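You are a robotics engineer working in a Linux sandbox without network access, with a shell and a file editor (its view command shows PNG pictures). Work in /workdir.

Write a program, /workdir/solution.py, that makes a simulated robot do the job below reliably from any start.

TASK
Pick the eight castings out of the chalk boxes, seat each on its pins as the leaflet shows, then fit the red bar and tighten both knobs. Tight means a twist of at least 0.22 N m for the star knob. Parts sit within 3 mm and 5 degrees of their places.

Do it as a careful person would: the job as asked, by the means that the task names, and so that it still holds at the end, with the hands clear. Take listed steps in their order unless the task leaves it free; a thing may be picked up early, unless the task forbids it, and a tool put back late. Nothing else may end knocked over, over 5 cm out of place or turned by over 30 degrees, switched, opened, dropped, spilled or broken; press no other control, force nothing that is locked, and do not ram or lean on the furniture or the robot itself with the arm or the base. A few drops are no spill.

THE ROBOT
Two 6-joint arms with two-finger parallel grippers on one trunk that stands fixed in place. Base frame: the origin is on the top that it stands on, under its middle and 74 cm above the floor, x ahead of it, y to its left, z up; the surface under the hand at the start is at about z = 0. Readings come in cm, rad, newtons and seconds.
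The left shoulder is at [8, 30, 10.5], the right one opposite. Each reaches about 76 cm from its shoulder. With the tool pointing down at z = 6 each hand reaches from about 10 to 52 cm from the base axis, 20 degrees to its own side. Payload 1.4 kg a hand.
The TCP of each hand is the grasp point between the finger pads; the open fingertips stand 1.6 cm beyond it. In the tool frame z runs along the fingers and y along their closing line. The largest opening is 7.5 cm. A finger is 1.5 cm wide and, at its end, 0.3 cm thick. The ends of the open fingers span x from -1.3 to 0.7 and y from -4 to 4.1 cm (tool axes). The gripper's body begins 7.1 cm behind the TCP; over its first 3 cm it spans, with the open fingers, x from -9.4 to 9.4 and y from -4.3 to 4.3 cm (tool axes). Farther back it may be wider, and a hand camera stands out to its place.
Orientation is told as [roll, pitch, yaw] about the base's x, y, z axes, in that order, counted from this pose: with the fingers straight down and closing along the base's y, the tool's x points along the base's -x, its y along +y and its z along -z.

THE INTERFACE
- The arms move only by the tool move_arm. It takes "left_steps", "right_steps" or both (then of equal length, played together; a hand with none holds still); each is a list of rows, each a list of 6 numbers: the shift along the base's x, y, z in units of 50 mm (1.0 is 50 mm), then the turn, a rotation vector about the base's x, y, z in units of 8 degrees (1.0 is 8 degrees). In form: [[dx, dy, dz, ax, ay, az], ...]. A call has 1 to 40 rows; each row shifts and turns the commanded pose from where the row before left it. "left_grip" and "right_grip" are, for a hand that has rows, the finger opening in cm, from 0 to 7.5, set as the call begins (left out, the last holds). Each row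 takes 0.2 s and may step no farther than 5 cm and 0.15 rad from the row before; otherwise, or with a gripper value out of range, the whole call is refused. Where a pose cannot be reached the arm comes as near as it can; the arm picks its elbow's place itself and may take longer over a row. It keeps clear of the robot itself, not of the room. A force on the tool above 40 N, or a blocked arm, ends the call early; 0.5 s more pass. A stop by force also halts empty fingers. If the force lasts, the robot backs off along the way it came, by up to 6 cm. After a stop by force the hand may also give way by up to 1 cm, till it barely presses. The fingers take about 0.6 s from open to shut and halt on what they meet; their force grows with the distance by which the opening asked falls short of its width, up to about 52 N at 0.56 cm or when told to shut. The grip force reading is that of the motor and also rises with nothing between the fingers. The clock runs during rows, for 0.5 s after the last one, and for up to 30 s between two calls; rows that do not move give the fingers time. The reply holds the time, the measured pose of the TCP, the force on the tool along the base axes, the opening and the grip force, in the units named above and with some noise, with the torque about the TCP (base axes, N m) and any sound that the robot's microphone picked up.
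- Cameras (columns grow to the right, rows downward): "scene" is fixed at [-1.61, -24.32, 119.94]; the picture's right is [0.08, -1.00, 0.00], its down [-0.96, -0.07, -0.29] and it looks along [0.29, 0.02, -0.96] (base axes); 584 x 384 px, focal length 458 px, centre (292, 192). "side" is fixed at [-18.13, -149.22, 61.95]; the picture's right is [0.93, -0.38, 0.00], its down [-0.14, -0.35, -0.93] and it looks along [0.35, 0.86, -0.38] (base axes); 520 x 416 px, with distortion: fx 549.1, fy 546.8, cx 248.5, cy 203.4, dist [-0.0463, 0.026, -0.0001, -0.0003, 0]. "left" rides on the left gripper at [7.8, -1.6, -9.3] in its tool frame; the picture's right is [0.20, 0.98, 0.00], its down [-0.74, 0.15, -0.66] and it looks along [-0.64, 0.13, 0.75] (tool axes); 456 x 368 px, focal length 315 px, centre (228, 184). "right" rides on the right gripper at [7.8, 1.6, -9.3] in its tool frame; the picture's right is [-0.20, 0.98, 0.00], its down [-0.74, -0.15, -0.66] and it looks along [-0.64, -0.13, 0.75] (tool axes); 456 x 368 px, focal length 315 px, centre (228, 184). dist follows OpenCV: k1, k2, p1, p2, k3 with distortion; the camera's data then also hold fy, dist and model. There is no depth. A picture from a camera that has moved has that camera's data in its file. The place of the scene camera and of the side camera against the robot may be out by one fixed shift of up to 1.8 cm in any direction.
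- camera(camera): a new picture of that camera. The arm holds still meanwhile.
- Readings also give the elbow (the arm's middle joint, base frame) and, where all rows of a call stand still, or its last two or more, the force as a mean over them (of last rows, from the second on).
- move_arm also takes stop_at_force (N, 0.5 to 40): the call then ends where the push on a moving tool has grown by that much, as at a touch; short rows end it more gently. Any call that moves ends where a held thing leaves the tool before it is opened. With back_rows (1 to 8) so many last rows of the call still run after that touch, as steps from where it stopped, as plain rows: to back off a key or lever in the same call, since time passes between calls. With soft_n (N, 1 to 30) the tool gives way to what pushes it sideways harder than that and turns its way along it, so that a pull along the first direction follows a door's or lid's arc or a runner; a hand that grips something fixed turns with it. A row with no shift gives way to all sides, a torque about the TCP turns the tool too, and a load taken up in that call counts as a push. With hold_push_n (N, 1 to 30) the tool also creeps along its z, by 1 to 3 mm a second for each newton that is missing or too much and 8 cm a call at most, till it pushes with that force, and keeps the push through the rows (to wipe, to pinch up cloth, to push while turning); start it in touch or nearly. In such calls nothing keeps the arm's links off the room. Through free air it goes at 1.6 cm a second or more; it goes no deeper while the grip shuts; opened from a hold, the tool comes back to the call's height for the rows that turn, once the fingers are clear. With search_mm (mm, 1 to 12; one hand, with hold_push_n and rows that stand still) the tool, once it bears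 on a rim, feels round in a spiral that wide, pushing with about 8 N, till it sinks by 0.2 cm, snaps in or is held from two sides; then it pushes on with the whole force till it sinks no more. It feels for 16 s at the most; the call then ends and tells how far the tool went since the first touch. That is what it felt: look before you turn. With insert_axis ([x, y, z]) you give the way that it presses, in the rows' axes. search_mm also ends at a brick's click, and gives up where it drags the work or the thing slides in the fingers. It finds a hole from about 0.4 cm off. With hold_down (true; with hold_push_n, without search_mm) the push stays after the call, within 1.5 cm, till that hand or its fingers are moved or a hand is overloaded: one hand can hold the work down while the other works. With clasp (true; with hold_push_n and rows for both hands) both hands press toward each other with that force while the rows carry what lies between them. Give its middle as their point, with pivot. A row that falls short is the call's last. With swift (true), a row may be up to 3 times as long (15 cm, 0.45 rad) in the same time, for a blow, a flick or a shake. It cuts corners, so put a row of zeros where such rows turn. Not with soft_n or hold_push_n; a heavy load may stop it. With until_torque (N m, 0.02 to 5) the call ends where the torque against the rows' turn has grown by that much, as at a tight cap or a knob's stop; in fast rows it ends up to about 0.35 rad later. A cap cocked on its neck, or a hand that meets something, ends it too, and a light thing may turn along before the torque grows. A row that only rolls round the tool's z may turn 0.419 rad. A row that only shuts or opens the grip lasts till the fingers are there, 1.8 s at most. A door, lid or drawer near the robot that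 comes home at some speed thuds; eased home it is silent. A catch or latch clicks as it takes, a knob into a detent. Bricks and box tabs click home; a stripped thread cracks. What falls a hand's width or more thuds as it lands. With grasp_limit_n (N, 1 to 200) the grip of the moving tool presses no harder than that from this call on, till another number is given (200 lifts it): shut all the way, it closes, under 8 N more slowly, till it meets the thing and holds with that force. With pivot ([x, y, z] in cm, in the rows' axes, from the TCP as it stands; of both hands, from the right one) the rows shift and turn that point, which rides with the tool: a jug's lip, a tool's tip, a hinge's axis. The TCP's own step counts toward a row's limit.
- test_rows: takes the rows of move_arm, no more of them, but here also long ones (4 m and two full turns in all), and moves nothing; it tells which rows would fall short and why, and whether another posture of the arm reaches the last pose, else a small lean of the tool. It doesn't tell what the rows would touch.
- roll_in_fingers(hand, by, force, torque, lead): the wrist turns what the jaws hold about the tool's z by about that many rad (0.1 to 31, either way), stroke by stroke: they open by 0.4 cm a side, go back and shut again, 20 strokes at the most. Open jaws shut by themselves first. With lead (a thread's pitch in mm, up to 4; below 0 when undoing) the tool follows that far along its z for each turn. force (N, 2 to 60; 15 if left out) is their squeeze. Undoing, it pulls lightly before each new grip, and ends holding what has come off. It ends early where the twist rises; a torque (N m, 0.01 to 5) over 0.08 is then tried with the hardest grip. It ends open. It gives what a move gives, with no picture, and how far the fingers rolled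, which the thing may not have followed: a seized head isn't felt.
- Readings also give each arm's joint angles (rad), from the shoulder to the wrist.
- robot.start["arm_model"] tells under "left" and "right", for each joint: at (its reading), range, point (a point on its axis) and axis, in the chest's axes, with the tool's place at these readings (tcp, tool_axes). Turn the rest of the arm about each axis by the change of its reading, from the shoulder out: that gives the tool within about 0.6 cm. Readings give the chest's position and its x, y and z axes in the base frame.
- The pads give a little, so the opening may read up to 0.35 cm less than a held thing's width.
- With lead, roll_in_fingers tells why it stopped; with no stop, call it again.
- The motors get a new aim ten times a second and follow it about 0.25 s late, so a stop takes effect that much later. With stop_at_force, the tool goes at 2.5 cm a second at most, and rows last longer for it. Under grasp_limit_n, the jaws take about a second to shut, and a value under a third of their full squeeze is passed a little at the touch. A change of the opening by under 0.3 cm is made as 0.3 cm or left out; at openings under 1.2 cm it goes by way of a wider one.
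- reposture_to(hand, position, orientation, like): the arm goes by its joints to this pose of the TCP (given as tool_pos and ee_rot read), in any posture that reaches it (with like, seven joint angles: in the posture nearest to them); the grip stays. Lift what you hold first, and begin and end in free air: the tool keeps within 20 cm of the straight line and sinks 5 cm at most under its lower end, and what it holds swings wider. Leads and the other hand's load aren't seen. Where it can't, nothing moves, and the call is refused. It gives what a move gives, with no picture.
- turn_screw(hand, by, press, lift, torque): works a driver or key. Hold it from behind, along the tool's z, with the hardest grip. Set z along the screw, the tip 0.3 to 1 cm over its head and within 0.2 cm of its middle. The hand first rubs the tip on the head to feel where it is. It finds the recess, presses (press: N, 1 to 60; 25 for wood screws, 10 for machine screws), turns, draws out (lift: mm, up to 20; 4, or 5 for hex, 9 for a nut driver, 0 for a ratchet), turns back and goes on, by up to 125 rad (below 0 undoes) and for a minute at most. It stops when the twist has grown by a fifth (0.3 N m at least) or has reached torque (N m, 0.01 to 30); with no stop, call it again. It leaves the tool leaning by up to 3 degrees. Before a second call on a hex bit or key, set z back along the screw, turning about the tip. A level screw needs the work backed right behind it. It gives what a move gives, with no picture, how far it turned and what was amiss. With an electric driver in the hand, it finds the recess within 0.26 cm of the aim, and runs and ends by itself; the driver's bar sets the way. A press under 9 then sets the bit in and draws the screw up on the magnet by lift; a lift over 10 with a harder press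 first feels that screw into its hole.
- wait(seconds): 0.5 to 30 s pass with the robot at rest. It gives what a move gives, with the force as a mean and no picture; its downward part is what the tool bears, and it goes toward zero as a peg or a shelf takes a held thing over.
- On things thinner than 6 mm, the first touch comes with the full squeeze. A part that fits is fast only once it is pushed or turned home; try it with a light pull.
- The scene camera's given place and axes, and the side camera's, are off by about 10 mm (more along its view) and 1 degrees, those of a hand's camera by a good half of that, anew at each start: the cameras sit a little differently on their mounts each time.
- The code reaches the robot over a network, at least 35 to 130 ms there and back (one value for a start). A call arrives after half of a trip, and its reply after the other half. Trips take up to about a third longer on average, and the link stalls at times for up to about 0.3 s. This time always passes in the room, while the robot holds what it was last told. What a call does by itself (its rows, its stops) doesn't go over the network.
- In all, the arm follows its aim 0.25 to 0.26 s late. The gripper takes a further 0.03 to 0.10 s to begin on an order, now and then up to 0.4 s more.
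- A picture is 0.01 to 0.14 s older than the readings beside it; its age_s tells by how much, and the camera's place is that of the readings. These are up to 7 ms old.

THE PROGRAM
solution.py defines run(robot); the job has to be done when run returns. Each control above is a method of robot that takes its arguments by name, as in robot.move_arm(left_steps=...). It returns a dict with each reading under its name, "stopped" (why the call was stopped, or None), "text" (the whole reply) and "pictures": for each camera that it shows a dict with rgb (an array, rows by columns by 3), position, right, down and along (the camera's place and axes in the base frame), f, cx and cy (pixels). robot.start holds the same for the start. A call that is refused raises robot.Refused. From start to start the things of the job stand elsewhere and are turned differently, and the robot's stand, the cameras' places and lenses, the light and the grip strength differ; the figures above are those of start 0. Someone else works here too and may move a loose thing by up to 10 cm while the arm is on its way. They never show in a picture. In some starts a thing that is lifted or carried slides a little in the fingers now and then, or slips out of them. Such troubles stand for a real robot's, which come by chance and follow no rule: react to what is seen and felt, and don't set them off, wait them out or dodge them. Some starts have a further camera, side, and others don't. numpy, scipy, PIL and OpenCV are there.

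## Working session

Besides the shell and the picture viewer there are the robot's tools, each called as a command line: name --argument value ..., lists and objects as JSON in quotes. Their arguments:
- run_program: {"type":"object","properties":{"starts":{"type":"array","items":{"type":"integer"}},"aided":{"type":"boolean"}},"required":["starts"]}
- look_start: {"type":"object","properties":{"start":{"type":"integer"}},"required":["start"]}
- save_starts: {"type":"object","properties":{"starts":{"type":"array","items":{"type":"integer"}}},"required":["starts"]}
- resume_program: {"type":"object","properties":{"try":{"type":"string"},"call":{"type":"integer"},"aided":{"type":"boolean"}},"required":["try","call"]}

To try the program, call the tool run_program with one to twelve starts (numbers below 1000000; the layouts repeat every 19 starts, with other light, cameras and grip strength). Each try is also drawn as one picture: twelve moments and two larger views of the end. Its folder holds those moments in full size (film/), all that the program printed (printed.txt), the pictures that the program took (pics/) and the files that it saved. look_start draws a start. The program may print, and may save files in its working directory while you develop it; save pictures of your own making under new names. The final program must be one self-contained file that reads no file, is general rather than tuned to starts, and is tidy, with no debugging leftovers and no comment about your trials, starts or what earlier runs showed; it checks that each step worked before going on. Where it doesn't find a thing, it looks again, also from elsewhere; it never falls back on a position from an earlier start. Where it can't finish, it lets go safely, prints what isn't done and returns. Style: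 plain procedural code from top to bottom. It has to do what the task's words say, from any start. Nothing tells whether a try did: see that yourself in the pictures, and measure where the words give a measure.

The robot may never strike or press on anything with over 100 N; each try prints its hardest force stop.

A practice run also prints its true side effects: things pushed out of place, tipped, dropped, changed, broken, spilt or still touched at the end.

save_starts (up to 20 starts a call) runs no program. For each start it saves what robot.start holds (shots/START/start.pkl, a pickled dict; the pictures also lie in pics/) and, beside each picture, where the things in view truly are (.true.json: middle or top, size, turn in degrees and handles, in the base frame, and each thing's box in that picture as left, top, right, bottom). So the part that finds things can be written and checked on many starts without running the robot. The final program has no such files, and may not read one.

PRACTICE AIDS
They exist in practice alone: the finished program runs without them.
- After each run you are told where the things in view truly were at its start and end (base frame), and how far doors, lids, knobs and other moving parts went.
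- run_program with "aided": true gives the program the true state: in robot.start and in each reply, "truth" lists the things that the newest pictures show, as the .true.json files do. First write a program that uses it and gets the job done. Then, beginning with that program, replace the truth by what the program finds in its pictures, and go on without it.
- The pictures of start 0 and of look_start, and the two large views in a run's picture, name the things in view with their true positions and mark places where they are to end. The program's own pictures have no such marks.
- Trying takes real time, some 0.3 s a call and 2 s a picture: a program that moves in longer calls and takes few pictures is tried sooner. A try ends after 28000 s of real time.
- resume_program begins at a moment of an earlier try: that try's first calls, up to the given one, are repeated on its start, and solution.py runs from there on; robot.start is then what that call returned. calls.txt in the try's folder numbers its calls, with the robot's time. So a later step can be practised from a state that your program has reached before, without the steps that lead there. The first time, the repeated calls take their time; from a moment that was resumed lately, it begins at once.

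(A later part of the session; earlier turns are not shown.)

```bash
cd /workdir && cat src/00_head.py src/10_geom.py src/20_edges.py src/30_models.py
```

```text
"""Load the pin jig: seat eight castings, fit the red keeper bar, tighten both star knobs.

Lengths are in cm and angles in rad. A pose is a 4 x 4 matrix. The scene camera gives the rough
places. The hand cameras give the exact ones: they see the fingers, the thing between them and
the yellow outlines on the jig in one picture, so the arms' own errors drop out.
"""
import cv2
import numpy as np
from numpy.linalg import inv, norm
from scipy.ndimage import map_coordinates
from scipy.spatial.distance import cdist
from scipy.spatial.transform import Rotation

DEG = np.pi / 180
PIXEL_WEIGHT = 0.5

# ---------------------------------------------------------------- the robot

SIDES = ("left", "right")
BASE = {"left": (6.0, 30.0), "right": (6.0, -30.0)}
SHOULDER_Z, SHOULDER_OUT, UPPER_ARM, FOREARM = 10.5, 2.0, 26.4, (24.5, 6.0)
WRIST, HAND, TCP_OUT = 7.39, 16.64, 4.4
DOWN = np.diag([-1.0, 1.0, -1.0, 1.0])
JOINT_RANGE = {"left": np.array([[-1.7, -1.2, 0.6, -1.5, -1.45, -2.03], [2.55, 2.0, 3.0, 1.52, 1.45, 2.03]]),
               "right": np.array([[-2.55, -1.2, 0.6, -1.5, -1.45, -2.03], [1.7, 2.0, 3.0, 1.52, 1.45, 2.03]])}
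# Friction makes a joint trail its command by about TRAIL; LEVER is its distance from the tool.
TRAIL = np.array([0.4, 1.35, 1.2, 1.25, 0.97, 0.8]) * DEG
LEVER = np.array([40.0, 40.0, 36.0, 25.0, 18.0, 8.0])
# Postures of the left arm: drawn in, turned out of the other's way, and out of the scene camera's view.
TUCKED = np.array([0.0, 0.0, 1.55, 1.35, 0.0, 0.0])
ASIDE = np.array([1.1, 0.0, 1.55, 1.35, 0.0, 0.0])
AWAY = np.array([2.45, 0.5, 1.2, 1.2, 0.0, 0.0])
OPEN, TIP = 7.5, 1.6
# The hand may lean about its closing line, fingers outward, to reach farther.
LEANS = np.array([-24, -16, -8, 0, 8, 16, 24, 32, 38, 44]) * DEG
CAMERA_AT, VIEW_RAY = np.array([7.8, 0.0, -9.3]), np.array([-0.49, 0.0, 0.872])
# A finger's outline as its camera sees it, in tool axes, y counted from the gripping face.
FINGER_OUTLINE = np.array([[0.52, 2.23, -4.33], [0.57, 0.85, -1.17], [0.62, 0.31, 1.56],
                           [0.56, 0.05, 1.5], [-0.55, 0.04, 1.46], [-2.81, 0.12, -0.99]])
# Its cross sections: z, least x, greatest x, inner y, outer y.
FINGER_SECTIONS = [(1.55, -0.55, 0.62, 0.0, 0.3), (-1.15, -2.9, 0.6, 0.05, 0.85),
                   (-4.3, -5.8, 0.7, 0.15, 2.3), (-7.0, -7.5, 0.9, 0.3, 3.6)]
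# The arms refuse poses at which one of these balls (x, y, z, radius in tool axes) meets the robot's
# body, taken as upright rounded boxes: x, y, half length, half width, height, rounding.
GUARDS = np.array([(x, way * y, z, radius) for way in (-1, 1) for x, y, z, radius in
                   [(0.3, 4.9, -2.8, 1.3), (-0.5, 3.4, -4.8, 3.3), (-4.8, 0.6, -7.4, 6.9), (-4.8, 6.2, -5.6, 1.3),
                    (8.9, 2.0, -9.4, 2.0)]])
BODY = [(6, 30, 0, 0, 10.65, 5.8), (6, 30, 4.0, 11.8, 3.7, 0), (6, -30, 0, 0, 10.65, 5.8), (6, -30, 4.0, 11.8, 3.7, 0),
        (0, 0, 0, 0, 100, 4.0)]

# ---------------------------------------------------------------- the work

# A casting is a set of bosses (x, y, radius, bore radius) joined by webs (boss, boss, half
# width at each end). Boss 0 lies under the bar; x points from there to the edge of the jig.
CASTING_HEIGHT, WEB_HEIGHT = 2.0, 1.4
SHAPES = {
    "steering arm": dict(bosses=[(0, 0, 1.1, 0.5), (3.4, 0, 1.1, 0.5), (8.2, 2.6, 1.2, 0.6)],
                         webs=[(0, 1, 0.92, 0.92), (1, 2, 0.92, 0.72)], pinned=[0, 2]),
    "hub carrier": dict(bosses=[(0, 0, 1.1, 0.5), (4.4, 0, 2.1, 1.3), (8.4, 2.4, 0.9, 0.4)],
                        webs=[(0, 1, 0.82, 1.3), (1, 2, 1.1, 0.61)], pinned=[0, 1]),
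    "drop link": dict(bosses=[(0, 0, 1.1, 0.5), (8.0, 0, 1.5, 0.8)],
                      webs=[(0, 1, 0.71, 0.9)], pinned=[0, 1]),
    "caliper bracket": dict(bosses=[(0, 0, 1.1, 0.5), (8.4, 0, 1.1, 0.5), (3.0, 2.9, 1.0, 0.4)],
                            webs=[(0, 1, 0.61, 0.61), (1, 2, 0.61, 0.61), (0, 2, 0.61, 0.61)], pinned=[0, 1]),
    "wishbone": dict(bosses=[(0, 0, 1.1, 0.5), (7.8, 1.8, 1.0, 0.5), (7.8, -1.8, 1.0, 0.5)],
                     webs=[(0, 1, 0.62, 0.62), (0, 2, 0.62, 0.62)], pinned=[0, 1, 2]),
}
# Where the jaws take each shape: x, y, the directions of the jaws' faces in degrees, width, cost.
# Grips that cost ROUGH_GRIP or more serve mainly to move a casting to a handier place.
ROUGH_GRIP, SECOND_MOVE = 2.0, 40.0
GRIPS = {
    "steering arm": [(5.4, 1.1, [28], 1.7, 0.2), (3.37, 0.12, [14], 2.3, 0.6), (8.3, 2.65, [8, 48], 2.4, 2.0),
                     (8.4, 2.7, [-5, 62], 2.5, 3.0), (-0.2, 0, [-15, 15], 2.3, 2.5), (-0.3, 0, [-30, 30], 2.4, 3.5)],
    "hub carrier": [(4.4, 0, [5, 15, 25], 4.2, 0.0), (4.4, 0, [-5, 35], 4.2, 0.4), (4.4, 0, [-15, 45], 4.2, 1.0),
                    (4.4, 0, [-25, 55], 4.3, 2.5)],
    "drop link": [(4.2, 0, [0], 1.65, 0.0), (8.0, 0, [-25, -12, 12, 25], 3.0, 2.0), (8.2, 0, [-40, 40], 3.1, 3.0)],
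    "caliper bracket": [(3.0, 1.65, [0], 4.5, 0.0), (3.0, 1.6, [-10, 10], 4.6, 2.0), (8.6, 0, [-28, -14], 2.4, 3.0),
                        (-0.3, -0.1, [22, 37], 2.5, 3.5)],
    "wishbone": [(4.8, 0, [0], 3.9, 0.0), (7.8, 0, [0], 5.6, 2.0), (-0.2, 0, [-15, 15], 2.3, 3.0),
                 (-0.3, 0, [-30, 30], 2.4, 4.0)],
}
# The nests in the leaflet's order: shape, hand (-1 is its mirror image), row, y on the jig.
NESTS = {
    "far steering arm": ("steering arm", 1, 1, 9.48), "far hub carrier": ("hub carrier", -1, 1, 4.21),
    "drop link": ("drop link", 1, 1, -3.61), "far caliper bracket": ("caliper bracket", -1, 1, -9.43),
    "near caliper bracket": ("caliper bracket", 1, -1, 12.23), "wishbone": ("wishbone", 1, -1, 3.61),
    "near steering arm": ("steering arm", -1, -1, -4.97), "near hub carrier": ("hub carrier", 1, -1, -10.23),
}
ROW_X, OUTLINE_GAP = 1.52, 0.1
# The jig's origin is the middle of its plate's top.
PLATE_HALF, PLATE_TOP = (12.5, 17.8), 1.2
PAD_TOP, INNER_PIN_TOP, PIN_TOP, POST_TOP, STUD_TOP, STUD_Y = 0.6, 2.4, 3.7, 2.6, 4.5, 15.8
JIG_CELL = 0.05
RIM_IN, RIM_OUT, RIM_Z, RING_POINTS = 0.01, 0.04, 0.03, 28
BAR_HALF, BAR_THICK, RIB_HALF, RIB_TOP = (17.2, 2.2), 0.8, (11.0, 0.6), 2.4
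KNOB_HEIGHT, STAR_FOOT, STAR_CORE, LOBE_OUT, LOBE_RADIUS = 2.7, 1.57, 1.39, 1.376, 0.53
# A knob drops by LEAD_IN onto its stud before the thread takes. It is turned on to TIGHT (N m).
LEAD_IN, PITCH, TIGHT = 0.33, 0.125, 0.6
# A thing is lined up HOVER over its pins. If it doesn't go on, it is aimed a little aside the next time.
HOVER = 0.5
NUDGES = [(0, 0), (0, 0), (0.17, 0), (-0.17, 0), (0, 0.17), (0, -0.17)]
LEAFLET_SLOPE, WALL_X = 2.75, 75.0
# The robot's post and the feet of its arms: x, y, radius, height.
FIXTURES = [(0, 0, 6.5, 4.0), (0, 0, 4.0, 100.0), (6, 30, 5.5, 30.0), (6, -30, 5.5, 30.0)]
# The height maps: corner and number of cells.
MAP, MAP_CELL = (np.array([-30.0, -105.0]), (440, 840)), 0.25
# Where things are looked for: corner and size.
TABLE = np.array([-10.0, -95.0]), (85, 190)

# ---------------------------------------------------------------- the belief

# One vector holds what the hand cameras teach: the jig's x, y, yaw and z, the x, y and yaw of the
# loose thing in view, and for each arm six joint offsets, two sags and the camera's tilt.
JIG_AT, LOOSE_AT = slice(0, 4), slice(4, 7)
ARM_AT = {"left": slice(7, 18), "right": slice(18, 29)}
DOUBT = np.r_[4.0, 4.0, 0.05, 0.1, 4.0, 4.0, 0.5, np.tile(np.repeat([2.0, 0.7, 0.6], [6, 2, 3]) * DEG, 2)]
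VIEW_NOISE = np.array([0.3 * DEG] * 3 + [0.12] * 3)
# How far a fit may stray from its prior, for a thing on the table and for one in the hand.
ON_TABLE = np.array([0.015, 0.015, 0.1, 0.6, 0.6, 0.3])
IN_HAND = np.array([0.03, 0.03, 0.1, 0.3, 0.3, 0.1])

# ---------------------------------------------------------------- poses

def turn(x=0.0, y=0.0, z=0.0):
    """The pose that turns by this rotation vector."""
    T = np.eye(4)
    T[:3, :3] = cv2.Rodrigues(np.array([x, y, z], float))[0]
    return T


def shift(x=0.0, y=0.0, z=0.0):
    T = np.eye(4)
    T[:3, 3] = x, y, z
    return T


def flat(x, y, yaw, z=0.0):
    """The pose of a thing that lies level."""
    return shift(x, y, z) @ turn(z=yaw)


def twist(v):
    """The pose of six numbers: rotation vector, then shift."""
    return shift(*v[3:6]) @ turn(*v[:3])


def untwist(T):
    return np.r_[Rotation.from_matrix(T[:3, :3]).as_rotvec(), T[:3, 3]]


def yaw_of(T):
    return np.arctan2(T[1, 0] - T[0, 1], T[0, 0] + T[1, 1])


def tilt_of(T):
    return np.arccos(np.clip(T[2, 2], -1, 1))


def levelled(T, z=None):
    return flat(T[0, 3], T[1, 3], yaw_of(T), T[2, 3] if z is None else z)


def apply(T, points):
    return np.asarray(points) @ T[:3, :3].T + T[:3, 3]


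def apply_each(poses, points):
    return np.swapaxes(poses[..., :3, :3] @ points.T + poses[..., :3, 3:], -1, -2)


def at_height(xy, z):
    xy = np.asarray(xy, float)
    return np.concatenate([xy, np.broadcast_to(z, xy.shape[:-1])[..., None]], -1)


def spokes(count):
    angles = np.arange(count) * 2 * np.pi / count
    return np.c_[np.cos(angles), np.sin(angles)]


def wrap(angle):
    return (angle + np.pi) % (2 * np.pi) - np.pi


def hinge(axis, angles):
    """A stack of poses that turn about the x, y or z axis (0, 1, 2)."""
    T = np.tile(np.eye(4), np.shape(angles) + (1, 1))
    i, j = (axis + 1) % 3, (axis + 2) % 3
    T[..., i, i] = T[..., j, j] = np.cos(angles)
    T[..., j, i], T[..., i, j] = np.sin(angles), -np.sin(angles)
    return T


def forward(side, q):
    """The tool's pose at joint angles (azimuth, shoulder, elbow, pitch, yaw, roll), or a stack of such."""
    azimuth, shoulder, elbow, pitch, yaw, roll = np.moveaxis(q, -1, 0)
    return (shift(*BASE[side], SHOULDER_Z) @ hinge(2, azimuth) @ shift(SHOULDER_OUT) @ hinge(1, shoulder)
            @ shift(z=UPPER_ARM) @ hinge(1, elbow - np.pi / 2) @ shift(FOREARM[0], 0, FOREARM[1])
            @ hinge(1, pitch - np.pi / 2) @ shift(z=-WRIST) @ hinge(0, yaw) @ shift(z=-HAND)
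            @ hinge(2, roll) @ shift(-TCP_OUT) @ DOWN)


def inverse(side, T):
    """The joint angles for one tool pose or a stack of them. Too far a pose gives a straight elbow."""
    x, z = T[..., :3, 0], T[..., :3, 2]
    w = T[..., :3, 3] - TCP_OUT * x - HAND * z - [*BASE[side], SHOULDER_Z]
    azimuth = np.arctan2(w[..., 1], w[..., 0])
    c, s = np.cos(azimuth), np.sin(azimuth)
    yaw = np.arcsin(np.clip(c * z[..., 1] - s * z[..., 0], -1, 1))
    pitch = np.arctan2(-c * z[..., 0] - s * z[..., 1], -z[..., 2])
    ahead = np.stack([c * np.cos(pitch), s * np.cos(pitch), -np.sin(pitch)], -1)
    roll = np.arctan2(-(x * np.cross(ahead, z)).sum(-1), -(x * ahead).sum(-1))
    r = np.hypot(w[..., 0], w[..., 1]) - SHOULDER_OUT + WRIST * np.sin(pitch)
    h = w[..., 2] + WRIST * np.cos(pitch)
    length = np.hypot(*FOREARM)
    bend = np.arccos(np.clip((r * r + h * h - UPPER_ARM ** 2 - length ** 2) / (2 * UPPER_ARM * length), -1, 1))
    shoulder = np.arctan2(r, h) - np.arctan2(length * np.sin(bend), UPPER_ARM + length * np.cos(bend))
    elbow = bend + np.arctan2(FOREARM[1], FOREARM[0])
    return np.stack([azimuth, shoulder, elbow, pitch + np.pi - shoulder - elbow, yaw, roll], -1)

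# ---------------------------------------------------------------- pictures and edges

def prepared(picture):
    """Adds the given camera pose and the channels that the finders work on."""
    rgb = picture["rgb"].astype(np.float32)
    axes = Rotation.from_matrix(np.c_[picture["right"], picture["down"], picture["along"]])
    given = shift(*picture["position"])
    given[:3, :3] = axes.as_matrix()
    red, green, blue, shade = (cv2.GaussianBlur(np.log(channel + 30), (0, 0), 0.7)
                               for channel in (*cv2.split(rgb), rgb.mean(2)))
    return dict(picture, given=given, pose=given, colour=rgb, shade=shade, red=red - green, blue=blue - red,
                hidden=np.zeros_like(shade))


def project(pic, T, points):
    """The pixels of points of a thing whose pose is T."""
    p = apply(inv(pic["pose"]) @ T, points)
    return p[..., :2] / np.maximum(p[..., 2:], 0.1) * pic["f"] + [pic["cx"], pic["cy"]]


def on_plane(pic, camera, pixels, z):
    """Where the rays of these pixels meet the plane at height z, and how far off that is."""
    rays = at_height((pixels - [pic["cx"], pic["cy"]]) / pic["f"], 1.0) @ camera[:3, :3].T
    depth = (z - camera[2, 3]) / np.minimum(rays[..., 2], -1e-3)
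    return camera[:2, 3] + rays[..., :2] * depth[..., None], depth


def sample(image, pixels):
    uv = (pixels.reshape(-1, pixels.shape[-2], 2) - 0.5).astype(np.float32)
    values = [cv2.remap(image, uv[i:i + 30000], None, cv2.INTER_LINEAR, borderMode=cv2.BORDER_REPLICATE)
              for i in range(0, len(uv), 30000)]
    return np.concatenate(values).reshape(pixels.shape[:-1] + image.shape[2:])


def in_sight(pic, pixels):
    rows, columns = pic["hidden"].shape
    inside = ((pixels > 2) & (pixels < [columns - 2, rows - 2])).all(-1)
    return inside & (sample(pic["hidden"], pixels) < 0.5)


def edge_points(points, along, brighter):
    """Edge model: each point with a step along its edge and a step toward the brighter side."""
    return np.stack([points, points + 0.02 * along, points + 0.02 * brighter], 1)


def level_edges(xy, z, brighter):
    return edge_points(at_height(xy, z), at_height(brighter[:, ::-1] * [-1, 1], 0.0), at_height(brighter, 0.0))


def edge_pixels(pic, T, edges):
    uv = project(pic, T, edges)
    normal = (uv[:, 1] - uv[:, 0])[:, ::-1] * [-1, 1]
    normal *= (np.sign((normal * (uv[:, 2] - uv[:, 0])).sum(1)) / (norm(normal, axis=1) + 1e-9))[:, None]
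    return uv[:, 0], normal


def best_shift(pic, channel, edges, T, shifts, blur=1.5):
    """Of T moved by each of these shifts, the pose whose edges match best, and its score."""
    image = cv2.GaussianBlur(pic[channel], (0, 0), blur)
    normal = edge_pixels(pic, T, edges)[1] * blur
    uv = project(pic, T, edges[:, 0] + shifts[:, None])
    slope = sample(image, uv + normal) - sample(image, uv - normal)
    score = (np.tanh(slope / 0.12) * in_sight(pic, uv)).mean(1)
    return T @ shift(*shifts[score.argmax()]), score.max()


def linearised(function, v):
    value = function(v)
    return value, np.stack([(function(v + 1e-3 * d) - value) / 1e-3 for d in np.eye(len(v))], 1)


def solve(residuals, v, steps, soft):
    """Gauss-Newton steps on robustly weighted pixel errors and a unit prior: result and covariance."""
    for _ in range(steps):
        r, jacobian = linearised(residuals, v)
        weighted = jacobian.T / (1 + (r / soft) ** 2) * PIXEL_WEIGHT
        covariance = inv(weighted @ jacobian + np.eye(len(v)))
        v = v - covariance @ (weighted @ r + v)
    return v, covariance


def fit_edges(pic, channel, edges, prior, spread, start=None, reaches=(6, 4, 2.5, 1.5)):
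    """The pose near the prior that lays the model on the picture's edges.

    spread is the prior's uncertainty as a twist. The result also has the pose's covariance, the
    share of the model that is in sight, and the share of that which lies on edges.
    """
    v = np.zeros(6) if start is None else untwist(inv(prior) @ start) / spread
    for reach in reaches:
        uv, normal = edge_pixels(pic, prior @ twist(v * spread), edges)
        steps = np.arange(-reach - 1, reach + 1.1, 0.25)
        profile = sample(pic[channel], uv[:, None] + steps[:, None] * normal[:, None])
        slope, steps = profile[:, 8:] - profile[:, :-8], steps[4:-4]
        pick = (slope * np.exp(-0.5 * (steps / reach) ** 2)).argmax(1)
        seen = in_sight(pic, uv)
        good = seen & (slope[np.arange(len(uv)), pick] > 0.06) & (abs(steps[pick]) < reach)
        goal = ((uv + steps[pick, None] * normal) * normal).sum(1)

        def errors(v):
            return ((project(pic, prior @ twist(v * spread), edges[:, 0]) * normal).sum(1) - goal)[good]

        v, covariance = solve(errors, v, 3, reach / 3)
    good[good] = abs(errors(v)) < 1.0
    return dict(pose=prior @ twist(v * spread), covariance=covariance * np.outer(spread, spread),
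                good=good, seen=seen.mean(), match=good.sum() / max(seen.sum(), 25))


def grid_of(*spans):
    """All points of a grid, each axis given as (half width, step)."""
    axes = [np.arange(-half, half + 1e-6, step) for half, step in spans]
    return np.stack(np.meshgrid(*axes, indexing="ij"), -1).reshape(-1, len(spans))

# ---------------------------------------------------------------- models of the things

def casting_shape(name):
    """Bosses, webs and nest of a casting, about the middle of its underside."""
    shape, hand, row, y = NESTS[name]
    bosses = np.array(SHAPES[shape]["bosses"], float) * [1, hand, 1, 1]
    middle = bosses[:, :2].mean(0)
    bosses[:, :2] -= middle
    grips = [(x - middle[0], hand * y - middle[1], hand * angle * DEG + half, width, cost)
             for x, y, angles, width, cost in GRIPS[shape] for angle in angles for half in (0, np.pi)]
    return dict(SHAPES[shape], name=name, bosses=bosses, grips=grips,
                nest=flat(row * ROW_X, y, np.pi * (row < 0), PAD_TOP) @ shift(*middle))


def casting_model(name):
    model = casting_shape(name)
    bosses, ring = model["bosses"], spokes(RING_POINTS)
    edges = [level_edges(np.r_[b[:2] + ring * (b[3] + RIM_IN), b[:2] + ring * (b[2] - RIM_OUT)],
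                         CASTING_HEIGHT - RIM_Z, np.r_[ring, -ring]) for b in bosses]
    xy = grid_of((7.0, 0.1), (5.0, 0.1))
    xy = xy[outline_distance(model, xy) < 0]
    on_boss = (norm(xy[:, None] - bosses[:, :2], axis=2) < bosses[:, 2]).any(1)
    relief = at_height(xy, np.where(on_boss, CASTING_HEIGHT, WEB_HEIGHT))
    return dict(model, kind="casting", channel="shade", edges=np.concatenate(edges), relief=relief,
                marks=at_height(bosses[model["pinned"], :2], 0.0), entry=PIN_TOP - PAD_TOP, turns=1,
                **grip_table(model["grips"], 0.35))


def rounded_box(half, radius, step):
    """Points round a rectangle with rounded corners, and their outward normals."""
    points, normals = [], []
    for k, normal in enumerate(spokes(4)):
        along, length = normal[::-1] * [-1, 1], half[1 - k % 2] - radius
        for t in np.linspace(-length, length, int(2 * length / step[k % 2]) + 2):
            points.append(normal * half[k % 2] + t * along)
            normals.append(normal)
    return np.array(points), np.array(normals)


def bar_model():
    xy = grid_of((BAR_HALF[0], 0.1), (BAR_HALF[1], 0.1))
    relief = at_height(xy, np.where((abs(xy) <= RIB_HALF).all(1), RIB_TOP, BAR_THICK))
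    prisms = [(*rounded_box(BAR_HALF, 0.6, (0.15, 0.4)), 0.0, BAR_THICK),
              (*rounded_box(RIB_HALF, 0.1, (0.3, 0.4)), BAR_THICK, RIB_TOP)]
    grips = [(0.0, 0.0, yaw, 2 * RIB_HALF[1], 0.0) for yaw in (0, np.pi)]
    return dict(kind="bar", channel="red", polarity=-1, prisms=prisms, relief=relief, turns=2,
                nest=flat(0, 0, np.pi / 2, POST_TOP), entry=STUD_TOP - POST_TOP,
                marks=np.array([(-STUD_Y, 0, 0), (STUD_Y, 0, 0)]), **grip_table(grips, BAR_THICK + 0.4))


def knob_model(way):
    ring = spokes(24)
    prisms = [(LOBE_OUT * lobe + LOBE_RADIUS * ring, ring, STAR_FOOT + 0.05, KNOB_HEIGHT - 0.05) for lobe in spokes(6)]
    prisms.append((STAR_CORE * ring, ring, STAR_FOOT + 0.05, KNOB_HEIGHT - 0.05))
    width = 2 * (LOBE_OUT * np.sin(60 * DEG) + LOBE_RADIUS)
    grips = [(0.0, 0.0, k * 15 * DEG, *((3.8, ROUGH_GRIP) if k % 4 else (width, 0.0))) for k in range(24)]
    return dict(kind="knob", channel="shade", polarity=1, prisms=prisms, turns=24,
                relief=disc(0, 0, LOBE_OUT + LOBE_RADIUS, KNOB_HEIGHT), marks=np.zeros((1, 3)),
                nest=flat(0, way * STUD_Y, 0, POST_TOP + BAR_THICK), entry=STUD_TOP - POST_TOP - BAR_THICK,
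                **grip_table(grips, 1.0))


def grip_table(grips, floor):
    """Each grip at each lean, as the tool's pose on the thing, with the fingertips at height floor."""
    table = []
    for x, y, yaw, width, cost in grips:
        for lean in LEANS:
            pose = flat(x, y, yaw) @ turn(y=-lean) @ DOWN @ shift(0.25 * np.sin(3 * lean), 0, -0.85)
            lowest = apply(pose, [(-0.55, 0, TIP), (0.6, 0, TIP)])[:, 2].min()
            table.append((shift(z=floor - lowest) @ pose, width, lean, cost >= ROUGH_GRIP,
                          cost + ((lean - 6 * DEG) / 0.35) ** 2))
    columns = dict(zip(("grips", "widths", "leans", "rough", "costs"), map(np.array, zip(*table))))
    return dict(columns, setbacks={side: np.zeros(len(table)) for side in SIDES})


def edges_of(model, pic, T):
    """A casting's bright rims; of the bar or a knob, the outline that it shows to this camera."""
    if "edges" in model:
        return model["edges"]
    eye, edges = (inv(T) @ pic["pose"])[:2, 3], []
    cover = np.zeros(pic["shade"].shape, np.float32)
    for xy, normals, foot, top in model["prisms"]:
        edges.append(level_edges(xy, np.where(((eye - xy) * normals).sum(1) > 0, foot, top), normals))
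        corners = np.clip(project(pic, T, np.r_[at_height(xy, foot), at_height(xy, top)]) - 0.5, -2000, 2000)
        cv2.fillConvexPoly(cover, cv2.convexHull((corners * 8).astype(np.int32)), 1.0, shift=3)
    edges = np.concatenate(edges)
    uv, normal = edge_pixels(pic, T, edges)
    edges = edges[sample(cover, (uv + 2.5 * normal)[None])[0] < 0.3]
    edges[:, 2] = edges[:, 0] + model["polarity"] * (edges[:, 2] - edges[:, 0])
    return edges


def outline_distance(model, xy):
    """How far points lie outside a casting's outline, seen from above."""
    bosses = model["bosses"]
    distance = (norm(xy[:, None] - bosses[:, :2], axis=2) - bosses[:, 2]).min(1)
    for i, j, half_i, half_j in model["webs"]:
        start, span = bosses[i, :2], bosses[j, :2] - bosses[i, :2]
        t = np.clip((xy - start) @ span / (span @ span), 0, 1)
        distance = np.minimum(distance, norm(xy - start - t[:, None] * span, axis=1) - half_i - t * (half_j - half_i))
    return distance


def jig_map():
    """The distance to the nearest yellow outline, on a grid of JIG_CELL over the plate."""
    xy = grid_of((PLATE_HALF[0] + 2, JIG_CELL), (PLATE_HALF[1] + 2, JIG_CELL))
    distance = np.min([outline_distance(model, apply(inv(model["nest"]), at_height(xy, 0.0))[:, :2])
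                       for model in map(casting_shape, NESTS)], 0) - OUTLINE_GAP
    return distance.reshape(len(np.unique(xy[:, 0])), -1)


def jig_relief():
    """Points on top of the jig's plate, pins and studs."""
    points = [at_height(grid_of((PLATE_HALF[0], MAP_CELL / 2), (PLATE_HALF[1], MAP_CELL / 2)), 0.0)]
    for model in map(casting_shape, NESTS):
        for x, y, _, bore in model["bosses"]:
            points.append(disc(*apply(model["nest"], (x, y, 0))[:2], bore, PAD_TOP))
        for (x, y, _, bore), top in zip(model["bosses"][model["pinned"]], (INNER_PIN_TOP, PIN_TOP, PIN_TOP)):
            points.append(disc(*apply(model["nest"], (x, y, 0))[:2], bore, top))
    for y in (-STUD_Y, STUD_Y):
        points += [disc(0, y, 1.0, POST_TOP), disc(0, y, 0.4, STUD_TOP)]
    return np.concatenate(points)


def finger_edges(gap):
    edges = []
    for way in (-1, 1):
        corners = (FINGER_OUTLINE + [0, gap / 2, 0]) * [1, way, 1]
        outward = [(0, way, 0), (0, way, 0), (0, 0, 1), (-0.5, -way, 0.5), (-1, -way, 0)]
        for start, end, out, count in zip(corners, corners[1:], outward, (10, 10, 3, 4, 14)):
            points = start + (np.arange(count)[:, None] + 0.5) / count * (end - start)
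            edges.append(edge_points(points, (end - start) / norm(end - start), np.array(out, float)))
    return np.concatenate(edges)


def finger_mask(pic, tool, gap):
    """1 where the hand hides the view of its own camera."""
    mask = np.zeros(pic["shade"].shape, np.uint8)
    for way in (-1, 1):
        corners = [project(pic, tool, [(x, way * (gap / 2 + y), z) for x, y in
                                       ((back, inner), (front, inner), (front, outer))])
                   for z, back, front, inner, outer in FINGER_SECTIONS]
        for pair in zip(corners, corners[1:]):
            cv2.fillConvexPoly(mask, cv2.convexHull(np.concatenate(pair).astype(np.int32)), 1)
    mask[-45:] = 1
    return cv2.dilate(mask, np.ones((7, 7), np.uint8)).astype(np.float32)
```

```bash
cd /workdir && cat src/40_find.py src/50_arm.py
```

```text
# ---------------------------------------------------------------- finding things in a picture

def yellow_lines(pic):
    """The pixels along the middle of thin yellow lines."""
    rgb = np.log(pic["colour"] + 30)
    yellow = cv2.GaussianBlur((rgb[..., 0] + rgb[..., 1]) / 2 - rgb[..., 2], (0, 0), 1.3)
    gy, gx = np.gradient(yellow)
    gxy, gxx = np.gradient(gx)
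    gyy = np.gradient(gy, axis=0)
    curve = (gxx + gyy) / 2 - np.hypot((gxx - gyy) / 2, gxy)
    angle = 0.5 * np.arctan2(2 * gxy, gxx - gyy) + np.pi / 2
    nx, ny = np.cos(angle), np.sin(angle)
    step = -(gx * nx + gy * ny) / np.minimum(curve, -1e-6)
    around = cv2.blur(pic["shade"], (9, 9))
    line = (curve < -0.014) & (abs(step) < 0.6) & (pic["shade"] > around) & (pic["red"] < 0.25) & (pic["hidden"] == 0)
    rows, columns = np.nonzero(line)
    return np.c_[columns + 0.5 + (step * nx)[line], rows + 0.5 + (step * ny)[line]]


def off_outline(outlines, xy):
    cells = (xy + np.add(PLATE_HALF, 2)) / JIG_CELL
    return map_coordinates(outlines, np.moveaxis(cells, -1, 0), order=1, mode="nearest")


def fit_jig(pic, outlines, prior, spread, search):
    """The jig's pose that lays its outlines on the picture's yellow lines, and how many points agree."""
    pixels = yellow_lines(pic)
    xy, depth = on_plane(pic, inv(prior) @ pic["pose"], pixels, 0.0)
    near = (abs(xy) < np.add(PLATE_HALF, search)).all(1)
    pixels, xy, scale = pixels[near], xy[near], pic["f"] / depth[near]
    if len(pixels) < 60:
        return dict(count=0, match=0.0)
    shifts = grid_of((search, 0.2), (search, 0.2))
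    score = np.exp(-(off_outline(outlines, xy[::1 + len(xy) // 400] - shifts[:, None]) / 0.25) ** 2).mean(1)

    def errors(v):
        camera = inv(prior @ twist(v * spread)) @ pic["pose"]
        return off_outline(outlines, on_plane(pic, camera, pixels, 0.0)[0]) * scale

    v = np.r_[0, 0, 0, shifts[score.argmax()], 0] / spread
    for soft in (6, 3, 1.5, 0.7):
        v, covariance = solve(errors, v, 3, soft)
    agree = abs(errors(v)) < 0.8
    return dict(pose=prior @ twist(v * spread), covariance=covariance * np.outer(spread, spread),
                count=agree.sum(), match=agree.mean())


def top_view(pic, channel, corner, size, cell, z):
    """A channel resampled on the plane at height z, rows along x and columns along y."""
    x, y = (corner[i] + cell * np.arange(int(size[i] / cell)) for i in (0, 1))
    points = at_height(np.stack(np.meshgrid(x, y, indexing="ij"), -1), z)
    pixels = project(pic, np.eye(4), points)
    return sample(pic[channel], pixels), in_sight(pic, pixels)


def peaks(image, floor, apart, most):
    """The highest local maxima, as (row, column)."""
    top = (image >= cv2.dilate(image, np.ones((apart, apart), np.uint8))) & (image > floor)
    return np.argwhere(top)[np.argsort(-image[top])[:most]]


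def ring_response(view, visible, radius, bore, cell):
    """How much each place of a top view looks like a bright boss with a dark bore."""
    reach = int((radius + 0.45) / cell)
    r = np.hypot(*np.mgrid[-reach:reach + 1, -reach:reach + 1]) * cell
    zones = [r < bore, (r > bore + 0.08) & (r < radius - 0.05), (r > radius + 0.08) & (r < radius + 0.45)]
    hole, face, rim = (cv2.filter2D(view, -1, (zone / zone.sum()).astype(np.float32)) for zone in zones)
    quarters = []
    for way in spokes(4):
        zone = zones[1] & (np.tensordot(way, np.mgrid[-reach:reach + 1, -reach:reach + 1], 1) * cell > 0.6 * r)
        quarters.append(cv2.filter2D(view, -1, (zone / zone.sum()).astype(np.float32)))
    return np.where(visible, np.minimum(np.min(quarters, 0) - hole, 2 * (face - rim) + 0.1), 0).astype(np.float32)


def casting_template(model, blur):
    """Points on and around a casting, with the shade expected there."""
    xy = grid_of((7.0, 0.2), (5.0, 0.2))
    outside = outline_distance(model, xy)
    r = norm(xy[:, None] - model["bosses"][:, :2], axis=2)

    def smooth(values, width):
        return cv2.GaussianBlur(values.reshape(71, -1).astype(np.float32), (0, 0), width / 0.2).ravel()

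    def within(radii):
        return np.clip((radii - r).max(1) / 0.2 + 0.5, 0, 1)

    value = np.where(outside < -0.1, 0.15, -0.6 * smooth(outside < 0, 0.8))
    value += within(model["bosses"][:, 2] - 0.05) * (0.5 - value)
    value += within(model["bosses"][:, 3]) * (-0.7 - value)
    z = np.select([within(model["bosses"][:, 2] + 0.3) > 0, outside < 0], [CASTING_HEIGHT, WEB_HEIGHT], 0.7)
    return at_height(xy, z)[outside < 0.6], smooth(value, blur)[outside < 0.6]


def likeness(pic, template, poses):
    """The correlation of the picture with a template at each pose, less for what is out of sight."""
    points, value = template
    pixels = project(pic, np.eye(4), apply_each(poses, points))
    weight = in_sight(pic, pixels).astype(np.float32)
    count = weight.sum(1, keepdims=True) + 1e-6
    seen = sample(pic["shade"], pixels)
    seen = (seen - (seen * weight).sum(1, keepdims=True) / count) * weight
    value = (value - (value * weight).sum(1, keepdims=True) / count) * weight
    spread = ((seen ** 2).sum(1) + 0.05 ** 2 * count[:, 0]) * ((value ** 2).sum(1) + 1e-6)
    return (seen * value).sum(1) / np.sqrt(spread) * np.sqrt(weight.mean(1))


def spot_castings(pic, models, corner, size, cell):
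    """Likely places of these castings on the table within an area: (likeness, name, pose), best first."""
    view, visible = top_view(pic, "shade", corner, size, cell, CASTING_HEIGHT)
    rings = {(r, bore): ring_response(view, visible, r, bore, cell)
             for r, bore in {tuple(b[2:]) for model in models for b in model["bosses"]}}
    loose = {key: cv2.dilate(image, np.ones((3, 3), np.uint8)) for key, image in rings.items()}
    angles = np.arange(180) * 2 * DEG
    turns = np.array([turn(z=angle)[:2, :2] for angle in angles])
    blur = max(0.08, 0.6 * pic["pose"][2, 3] / pic["f"])
    found = []
    for model in models:
        bosses, template, tried = model["bosses"], casting_template(model, blur), []
        for anchor in bosses[:2]:
            spots = corner + cell * peaks(rings[tuple(anchor[2:])], 0.03, int(1.2 / cell) | 1, 60)
            places = spots[:, None, None] + np.einsum("aij,bj->abi", turns, bosses[:, :2] - anchor[:2])
            for spot, place in zip(spots, places):
                cells = (place - corner)[..., ::-1] / cell + 0.5
                fit = np.mean([np.tanh(sample(loose[tuple(b[2:])], cells[None, :, i])[0] / 0.2)
                               for i, b in enumerate(bosses)], 0)
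                tried += [(fit[a], flat(*spot, angles[a]) @ shift(*-anchor[:2]))
                          for a, _ in peaks(fit[:, None], 0.1, 9, 3)]
        poses = np.array([T for _, T in sorted(tried, key=lambda entry: -entry[0])[:60]]).reshape(-1, 4, 4)
        if not len(poses):
            continue
        for T in poses[np.argsort(-likeness(pic, template, poses))[:6]]:
            for step in (0.2, 0.1, 0.1):
                options = T @ np.array([flat(x * step, y * step, a * step / 4) for x, y, a in grid_of(*[(1, 1)] * 3)])
                scores = likeness(pic, template, options)
                T = options[scores.argmax()]
            found.append((scores.max(), model["name"], T))
    return sorted(found, key=lambda entry: -entry[0])


def spot_rectangle(pic, channel, half, z):
    """The place on the table of a rectangle that stands out in this channel: (likeness, pose)."""
    view, visible = top_view(pic, channel, *TABLE, 0.5, z)
    view = np.where(visible, np.clip((view - np.median(view[visible])) / 0.3, 0, 1), 0.3).astype(np.float32)
    reach = np.ceil(np.hypot(*half) + 3)
    xy = grid_of((reach, 0.5), (reach, 0.5))
    best = (0.0, np.eye(4))
    for angle in np.arange(-90, 90, 2) * DEG:
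        outside = (abs(xy @ turn(z=angle)[:2, :2]) - half).max(1).reshape(int(4 * reach + 1), -1)
        inner, rim = outside < 0, (outside > 0.5) & (outside < 3)
        response = cv2.filter2D(view, -1, (inner / inner.sum() - rim / rim.sum()).astype(np.float32))
        if response.max() > best[0]:
            cell = np.unravel_index(response.argmax(), response.shape)
            best = (response.max(), flat(*(TABLE[0] + 0.5 * np.array(cell)), angle))
    return best


def spot_knobs(pic, corner, size, cell):
    """Likely places of knobs within an area, as dark discs on the bare table: (likeness, pose), best first."""
    view, visible = top_view(pic, "shade", corner, size, cell, KNOB_HEIGHT - 0.5)
    if not visible.any():
        return []
    view = view - np.median(view[visible])
    reach = int(3.6 / cell)
    offsets = np.mgrid[-reach:reach + 1, -reach:reach + 1] * cell
    r = np.hypot(*offsets)
    inner, outer = [], []
    for way in spokes(6):
        sector = np.tensordot(way, offsets, 1) >= 0.8 * r
        for means, zone in ((inner, sector & (r < 1.5)), (outer, sector & (r > 2.6) & (r < 3.6))):
            means.append(cv2.filter2D(view, -1, (zone / zone.sum()).astype(np.float32)))
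    around = np.median(outer, 0)
    contrast = np.minimum(around - np.max(inner, 0), 0.4) - np.sort(abs(outer - around), 0)[3] - abs(around) / 2
    visible[[0, 1, 2, -3, -2, -1]] = visible[:, [0, 1, 2, -3, -2, -1]] = False
    contrast = np.where(visible, cv2.blur(contrast, (3, 3)), 0).astype(np.float32)
    return [(3 * contrast[tuple(spot)], flat(*(corner + cell * spot), 0.0))
            for spot in peaks(contrast, 0.1, int(4 / cell) | 1, 8)]


def spot_leaflet(pic, jig):
    """The ends of the foot of the leaflet's stand: the near edge of the white area beyond the jig."""
    corner, cell = jig[:2, 3] + [8, -50], 0.25
    view, visible = top_view(pic, "shade", corner, (36, 100), cell, 0.0)
    table = np.median(top_view(pic, "shade", corner - [25, 0], (25, 100), 1.0, 0.0)[0])
    white = cv2.morphologyEx((visible & (view > table + 0.25)).astype(np.uint8), cv2.MORPH_CLOSE, np.ones((5, 5)))
    count, labels, stats, _ = cv2.connectedComponentsWithStats(white)
    if count < 2 or stats[1:, cv2.CC_STAT_AREA].max() * cell ** 2 < 100:
        return None
    area = labels == 1 + stats[1:, cv2.CC_STAT_AREA].argmax()
    columns = np.flatnonzero(area.any(0))
    front = corner + cell * np.c_[area.argmax(0)[columns], columns]
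    lines = [(slope, x) for slope in np.arange(-0.5, 0.5, 0.01) for x in front[::8] @ [1, -slope]]
    on_line = max((abs(front @ [1, -slope] - x) < 0.5 for slope, x in lines), key=np.sum)
    return front[on_line][[0, -1]]

# ---------------------------------------------------------------- the arms

def read_pose(reply, side):
    T = shift(*reply[side + "_tool_pos"])
    T[:3, :3] = Rotation.from_euler("xyz", reply[side + "_ee_rot"]).as_matrix()
    return T @ DOWN


def new_arm(start, side):
    tool = read_pose(start, side)
    mount = inv(tool) @ prepared(start["pictures"][side])["given"]
    return dict(side=side, q=inverse(side, tool), command=inverse(side, tool), bias=np.zeros(6), trail=TRAIL.copy(),
                gap=start[side + "_finger_gap"], given_mount=mount, mount=mount, in_step=True, thing=None, held=None)


def joint_errors(errors, q):
    """How far the joints truly lie from their readings: offsets, and sag as the arm stretches."""
    forearm = np.sin(q[..., 1] + q[..., 2])
    total = errors[:6] + np.zeros_like(q)
    total[..., 1] += errors[6] * (np.sin(q[..., 1]) + forearm - 1.3)
    total[..., 2] += errors[7] * (forearm - 0.9)
    return total


def pose_at(belief, side, q):
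    errors = belief[ARM_AT[side]]
    return forward(side, q + joint_errors(errors, q)) @ turn(*errors[8:])


def tool_of(job, arm):
    return pose_at(job["belief"], arm["side"], arm["q"])


def joints_for(job, side, T):
    """The joint readings at which the tool truly has this pose."""
    errors = job["belief"][ARM_AT[side]]
    q = inverse(side, T @ turn(*-errors[8:]))
    return q - joint_errors(errors, q - errors[:6])


def body_gap(side, q):
    """How far the hand stays from the robot's own body at a stack of joint readings."""
    balls, gaps = apply_each(forward(side, q), GUARDS[:, :3]), []
    for x, y, *half, rounding in BODY:
        beyond = abs(balls - [x, y, 0]) - half
        gaps.append(norm(np.maximum(beyond, 0), axis=-1) + np.minimum(beyond.max(-1), 0) - rounding - GUARDS[:, 3])
    return np.min(gaps, (0, -1))


def leeway(job, side, poses):
    """How far the joints stay from their limits at these poses, in rad; nearness to the body counts alike."""
    q, (low, high) = joints_for(job, side, poses), JOINT_RANGE[side]
    bend = q[..., 2] + job["belief"][ARM_AT[side]][2] - low[2]
    room = np.minimum((np.minimum(q - low, high - q) - TRAIL).min(-1), bend)
    near = (room > -0.1) & (poses[..., 0, 3] < 26)
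    room[near] = np.minimum(room[near], 0.05 * (body_gap(side, q[near]) - 0.5))
    return room


def send(job, arm, rows, **options):
    """One call of move_arm. False if it ended early, which leaves the arm's command about where the arm is."""
    reply = job["robot"].move_arm(**{arm["side"] + "_steps": rows}, **options)
    for side, each in job["arms"].items():
        each["q"] = inverse(side, read_pose(reply, side))
        each["gap"], each["twist"] = reply[side + "_finger_gap"], reply[side + "_torque"][2]
    if reply["stopped"] or "out of reach" in reply["text"]:
        arm["command"], arm["in_step"] = arm["q"].copy(), False
        return False
    return True


def get_in_step(job, arm):
    """Gives the arm its command outright, as rows only add to a command that an early end left unknown."""
    pose = forward(arm["side"], arm["command"]) @ DOWN
    try:
        job["robot"].reposture_to(hand=arm["side"], position=pose[:3, 3].tolist(),
                                  orientation=Rotation.from_matrix(pose[:3, :3]).as_euler("xyz").tolist())
    except job["robot"].Refused:
        return
    arm["in_step"] = send(job, arm, [[0.0] * 6])


def rows_for(arm, commands):
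    """The rows of move_arm that lead through these joint commands."""
    rows = []
    for q in np.clip(commands, *JOINT_RANGE[arm["side"]]):
        before, after = forward(arm["side"], arm["command"]), forward(arm["side"], q)
        row = np.r_[(after - before)[:3, 3] / 5, untwist(after @ inv(before))[:3] / (8 * DEG)]
        parts = int(max(norm(row[:3]), norm(row[3:])) / 0.98) + 1
        rows += [(row / parts).tolist()] * parts
        arm["command"] = q
    return rows


def drive(job, arm, path, rest=2, touching=False, **options):
    """Follows a path of joint readings, each joint led by as much as it trails. False if it was stopped."""
    path = np.vstack([arm["q"], path])
    ways, way, last = np.zeros_like(path), np.zeros(6), path[0]
    for k, q in enumerate(path):
        moves = abs(q - last) * LEVER > 0.04
        ways[k] = way = np.where(moves, np.sign(q - last), way)
        last = np.where(moves, q, last)
    ways = np.where(ways == 0, ways[(ways != 0).argmax(0), np.arange(6)], ways)
    lead = ways * arm["trail"]
    lead[:, 1] *= 0.3 + 0.6 * (np.sin(path[:, 1]) + np.sin(path[:, 1] + path[:, 2]))
    commands = np.where(ways == 0, arm["command"], path + arm["bias"] + lead)
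    if "until_torque" in options:
        # The stop goes by the axis of the first row's turn, so that row only rolls.
        commands = np.vstack([arm["command"] + [0, 0, 0, 0, 0, 0.01 * ways[0, 5]], commands])
    rows = rows_for(arm, commands) + [[0.0] * 6] * rest
    if not all(send(job, arm, rows[k:k + 40], **options) for k in range(0, len(rows), 40)):
        return False
    if not touching:
        miss = np.clip(path[-1] - arm["q"], -TRAIL, TRAIL) * abs(way) * (0.5 if len(path) < 8 else 0.2)
        arm["bias"] = np.clip(0.9 * arm["bias"] + miss, -1.3 * TRAIL, 1.3 * TRAIL)
        arm["trail"] = np.clip(arm["trail"] + 0.3 * miss * way, 0.6 * TRAIL, 1.5 * TRAIL)
    return True


def slide(job, arm, goal, pace=1.0, **options):
    """Moves the tool along a straight line, by about pace cm a row."""
    start = tool_of(job, arm)
    way = untwist(inv(start) @ goal)
    count = int(max(norm(way[3:]), 25 * norm(way[:3])) / pace) + 1
    poses = np.array([start @ twist(way * k / count) for k in range(1, count + 1)])
    return drive(job, arm, joints_for(job, arm["side"], poses), **options)


def miss_of(job, arm, goal, points):
    """How far the worst of these points of the tool lies from where the goal puts it."""
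    return norm(apply(tool_of(job, arm), points) - apply(goal, points), axis=1).max()


def settle(job, arm, goal, points, tolerance, tries=4):
    for _ in range(tries):
        if miss_of(job, arm, goal, points) < tolerance:
            break
        slide(job, arm, goal)


def set_fingers(job, arm, opening):
    send(job, arm, [[0.0] * 6], **{arm["side"] + "_grip": float(opening)})


def open_hand(job, arm):
    if arm["gap"] < OPEN - 0.5:
        set_fingers(job, arm, OPEN)


def joint_path(start, goal, lift, pace):
    """Joint readings from start to goal, drawn toward the tucked posture on the way by this share."""
    t = np.linspace(0, 1, 101)[:, None]
    swing = np.clip((t - 0.2 * lift) / (1 - 0.4 * lift), 0, 1)
    path = start + swing * (goal - start)
    path[:, 1:5] += lift * np.clip(np.minimum(t, 1 - t) / 0.25, 0, 1) * (TUCKED - path)[:, 1:5]
    length = np.r_[0, np.cumsum(norm(np.diff(path, axis=0) * np.maximum(LEVER, 37), axis=1) + 1e-6)]
    count = int(length[-1] / pace) + 3
    share = np.arange(1, count + 1) / count
    ease = min(0.5, 2.5 / count)
    share = np.cumsum(np.minimum(np.minimum(share, 1 - share + 0.5 / count) / ease, 1))
    return np.stack([np.interp(share / share[-1] * length[-1], length, joint) for joint in path.T], 1)


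def swing_to(job, arm, q):
    """Goes through free air to these joint readings, no higher than it has to."""
    best, points = None, hand_points(arm["gap"])
    if arm["thing"]:
        points = np.r_[points, apply(arm["held"], arm["thing"]["relief"][::23] * [1, 1, 0])]
    for lift in (0, 0.1, 0.2, 0.35, 0.5, 0.75, 1.0):
        path = np.vstack([arm["q"], joint_path(arm["q"], q, lift, 1.5)])
        poses = pose_at(job["belief"], arm["side"], path)
        room = clearance(job["wide map"], poses, points)
        room = np.minimum(room, body_gap(arm["side"], path) - 1.0)
        steps = np.arange(len(room))
        wanted = np.minimum(1.2, np.minimum(room[0] + 0.1 * steps, room[-1] + 0.1 * steps[::-1]) - 0.3)
        if best is None or (room - wanted).min() > best[0]:
            best = ((room - wanted).min(), lift)
        if best[0] >= 0:
            break
    arrived = drive(job, arm, joint_path(arm["q"], q, best[1], 3.5 if arm["thing"] else 5.0))
    if arrived and not arm["in_step"]:
        get_in_step(job, arm)
    return arrived


def park(job, arm, posture):
    q = posture * [np.sign(BASE[arm["side"]][1]), 1, 1, 1, 1, 1]
    if abs(arm["q"] - q)[:4].max() > 0.15:
        swing_to(job, arm, np.r_[q[:5], np.clip(arm["q"][5], -1, 1)])


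def travel(job, arm, goal):
    """Takes the tool to a pose in free air, once the other arm is out of its way."""
    for other in job["arms"].values():
        if other is not arm and other["q"][0] * np.sign(BASE[other["side"]][1]) < ASIDE[0] - 0.2:
            park(job, other, ASIDE)
    return swing_to(job, arm, joints_for(job, arm["side"], goal))


# ---------------------------------------------------------------- room to move

def hand_points(gap):
    """Points on the fingers, the gripper's body and its camera, in tool axes."""
    fingers = [(x, way * (gap / 2 + y), z) for way in (-1, 1)
               for level in np.linspace(FINGER_SECTIONS[:-1], FINGER_SECTIONS[1:], 4).reshape(-1, 5)
               for z, back, front, inner, outer in [level]
               for x in np.linspace(back, front, 4) for y in (inner, outer)]
    body = grid_of((5.0, 2.5), (4.3, 4.3), (7.0, 3.5)) + [-TCP_OUT, 0, -14.1]
    camera = grid_of((1.6, 1.6), (3.2, 1.6), (1.5, 3.0)) + [7.8, 0, -9.3]
    return np.r_[fingers, body, camera]


def map_cells(xy):
    return np.clip(np.rint((xy - MAP[0]) / MAP_CELL).astype(int), 0, np.array(MAP[1]) - 1)


def clearance(heights, poses, points):
    """For each pose, the least height of these points of the tool over what stands below them."""
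    world = apply_each(poses, points)
    cells = map_cells(world[..., :2])
    return (world[..., 2] - heights[cells[..., 0], cells[..., 1]]).min(1)


def raise_map(heights, points):
    cells = map_cells(points[:, :2])
    np.maximum.at(heights, (cells[:, 0], cells[:, 1]), points[:, 2])


def disc(x, y, radius, z):
    xy = grid_of(*[(radius, MAP_CELL / 2)] * 2)
    return at_height(xy[norm(xy, axis=1) <= radius] + [x, y], z)


def draw_maps(job, without=None, standing=None):
    """Height maps of all that stands on the table, grown by a small margin and by a wide one."""
    heights = np.zeros(MAP[1], np.float32)
    for x, y, radius, z in FIXTURES:
        raise_map(heights, disc(x, y, radius, z))
    heights[map_cells(np.array([WALL_X, 0]))[0]:] = 100
    if job["leaflet"] is not None:
        start, end = job["leaflet"]
        slope = grid_of((5.0, MAP_CELL / 2), (norm(end - start) / 2 + 1, MAP_CELL / 2)) + [5, 0]
        stand = flat(*(start + end) / 2, np.arctan2(start[0] - end[0], end[1] - start[1]))
        raise_map(heights, apply(stand, at_height(slope, 1.5 + slope[:, 0] * LEAFLET_SLOPE)))
    if job["jig seen"]:
        raise_map(heights, apply(jig_of(job["belief"]), job["jig relief"]))
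    for name, T in job["places"].items():
        if name != without:
            raise_map(heights, apply(T, job["models"][name]["relief"]))
    if standing is not None:
        raise_map(heights, at_height(apply(tool_of(job, standing), grid_of((10.0, 0.5), (5.0, 0.5), (10.0, 2.0)) - [0, 0, 10])[:, :2], 100.0))
    for key, cells in (("close map", 3), ("wide map", 13)):
        job[key] = cv2.dilate(heights, cv2.getStructuringElement(cv2.MORPH_ELLIPSE, (cells, cells)))
```

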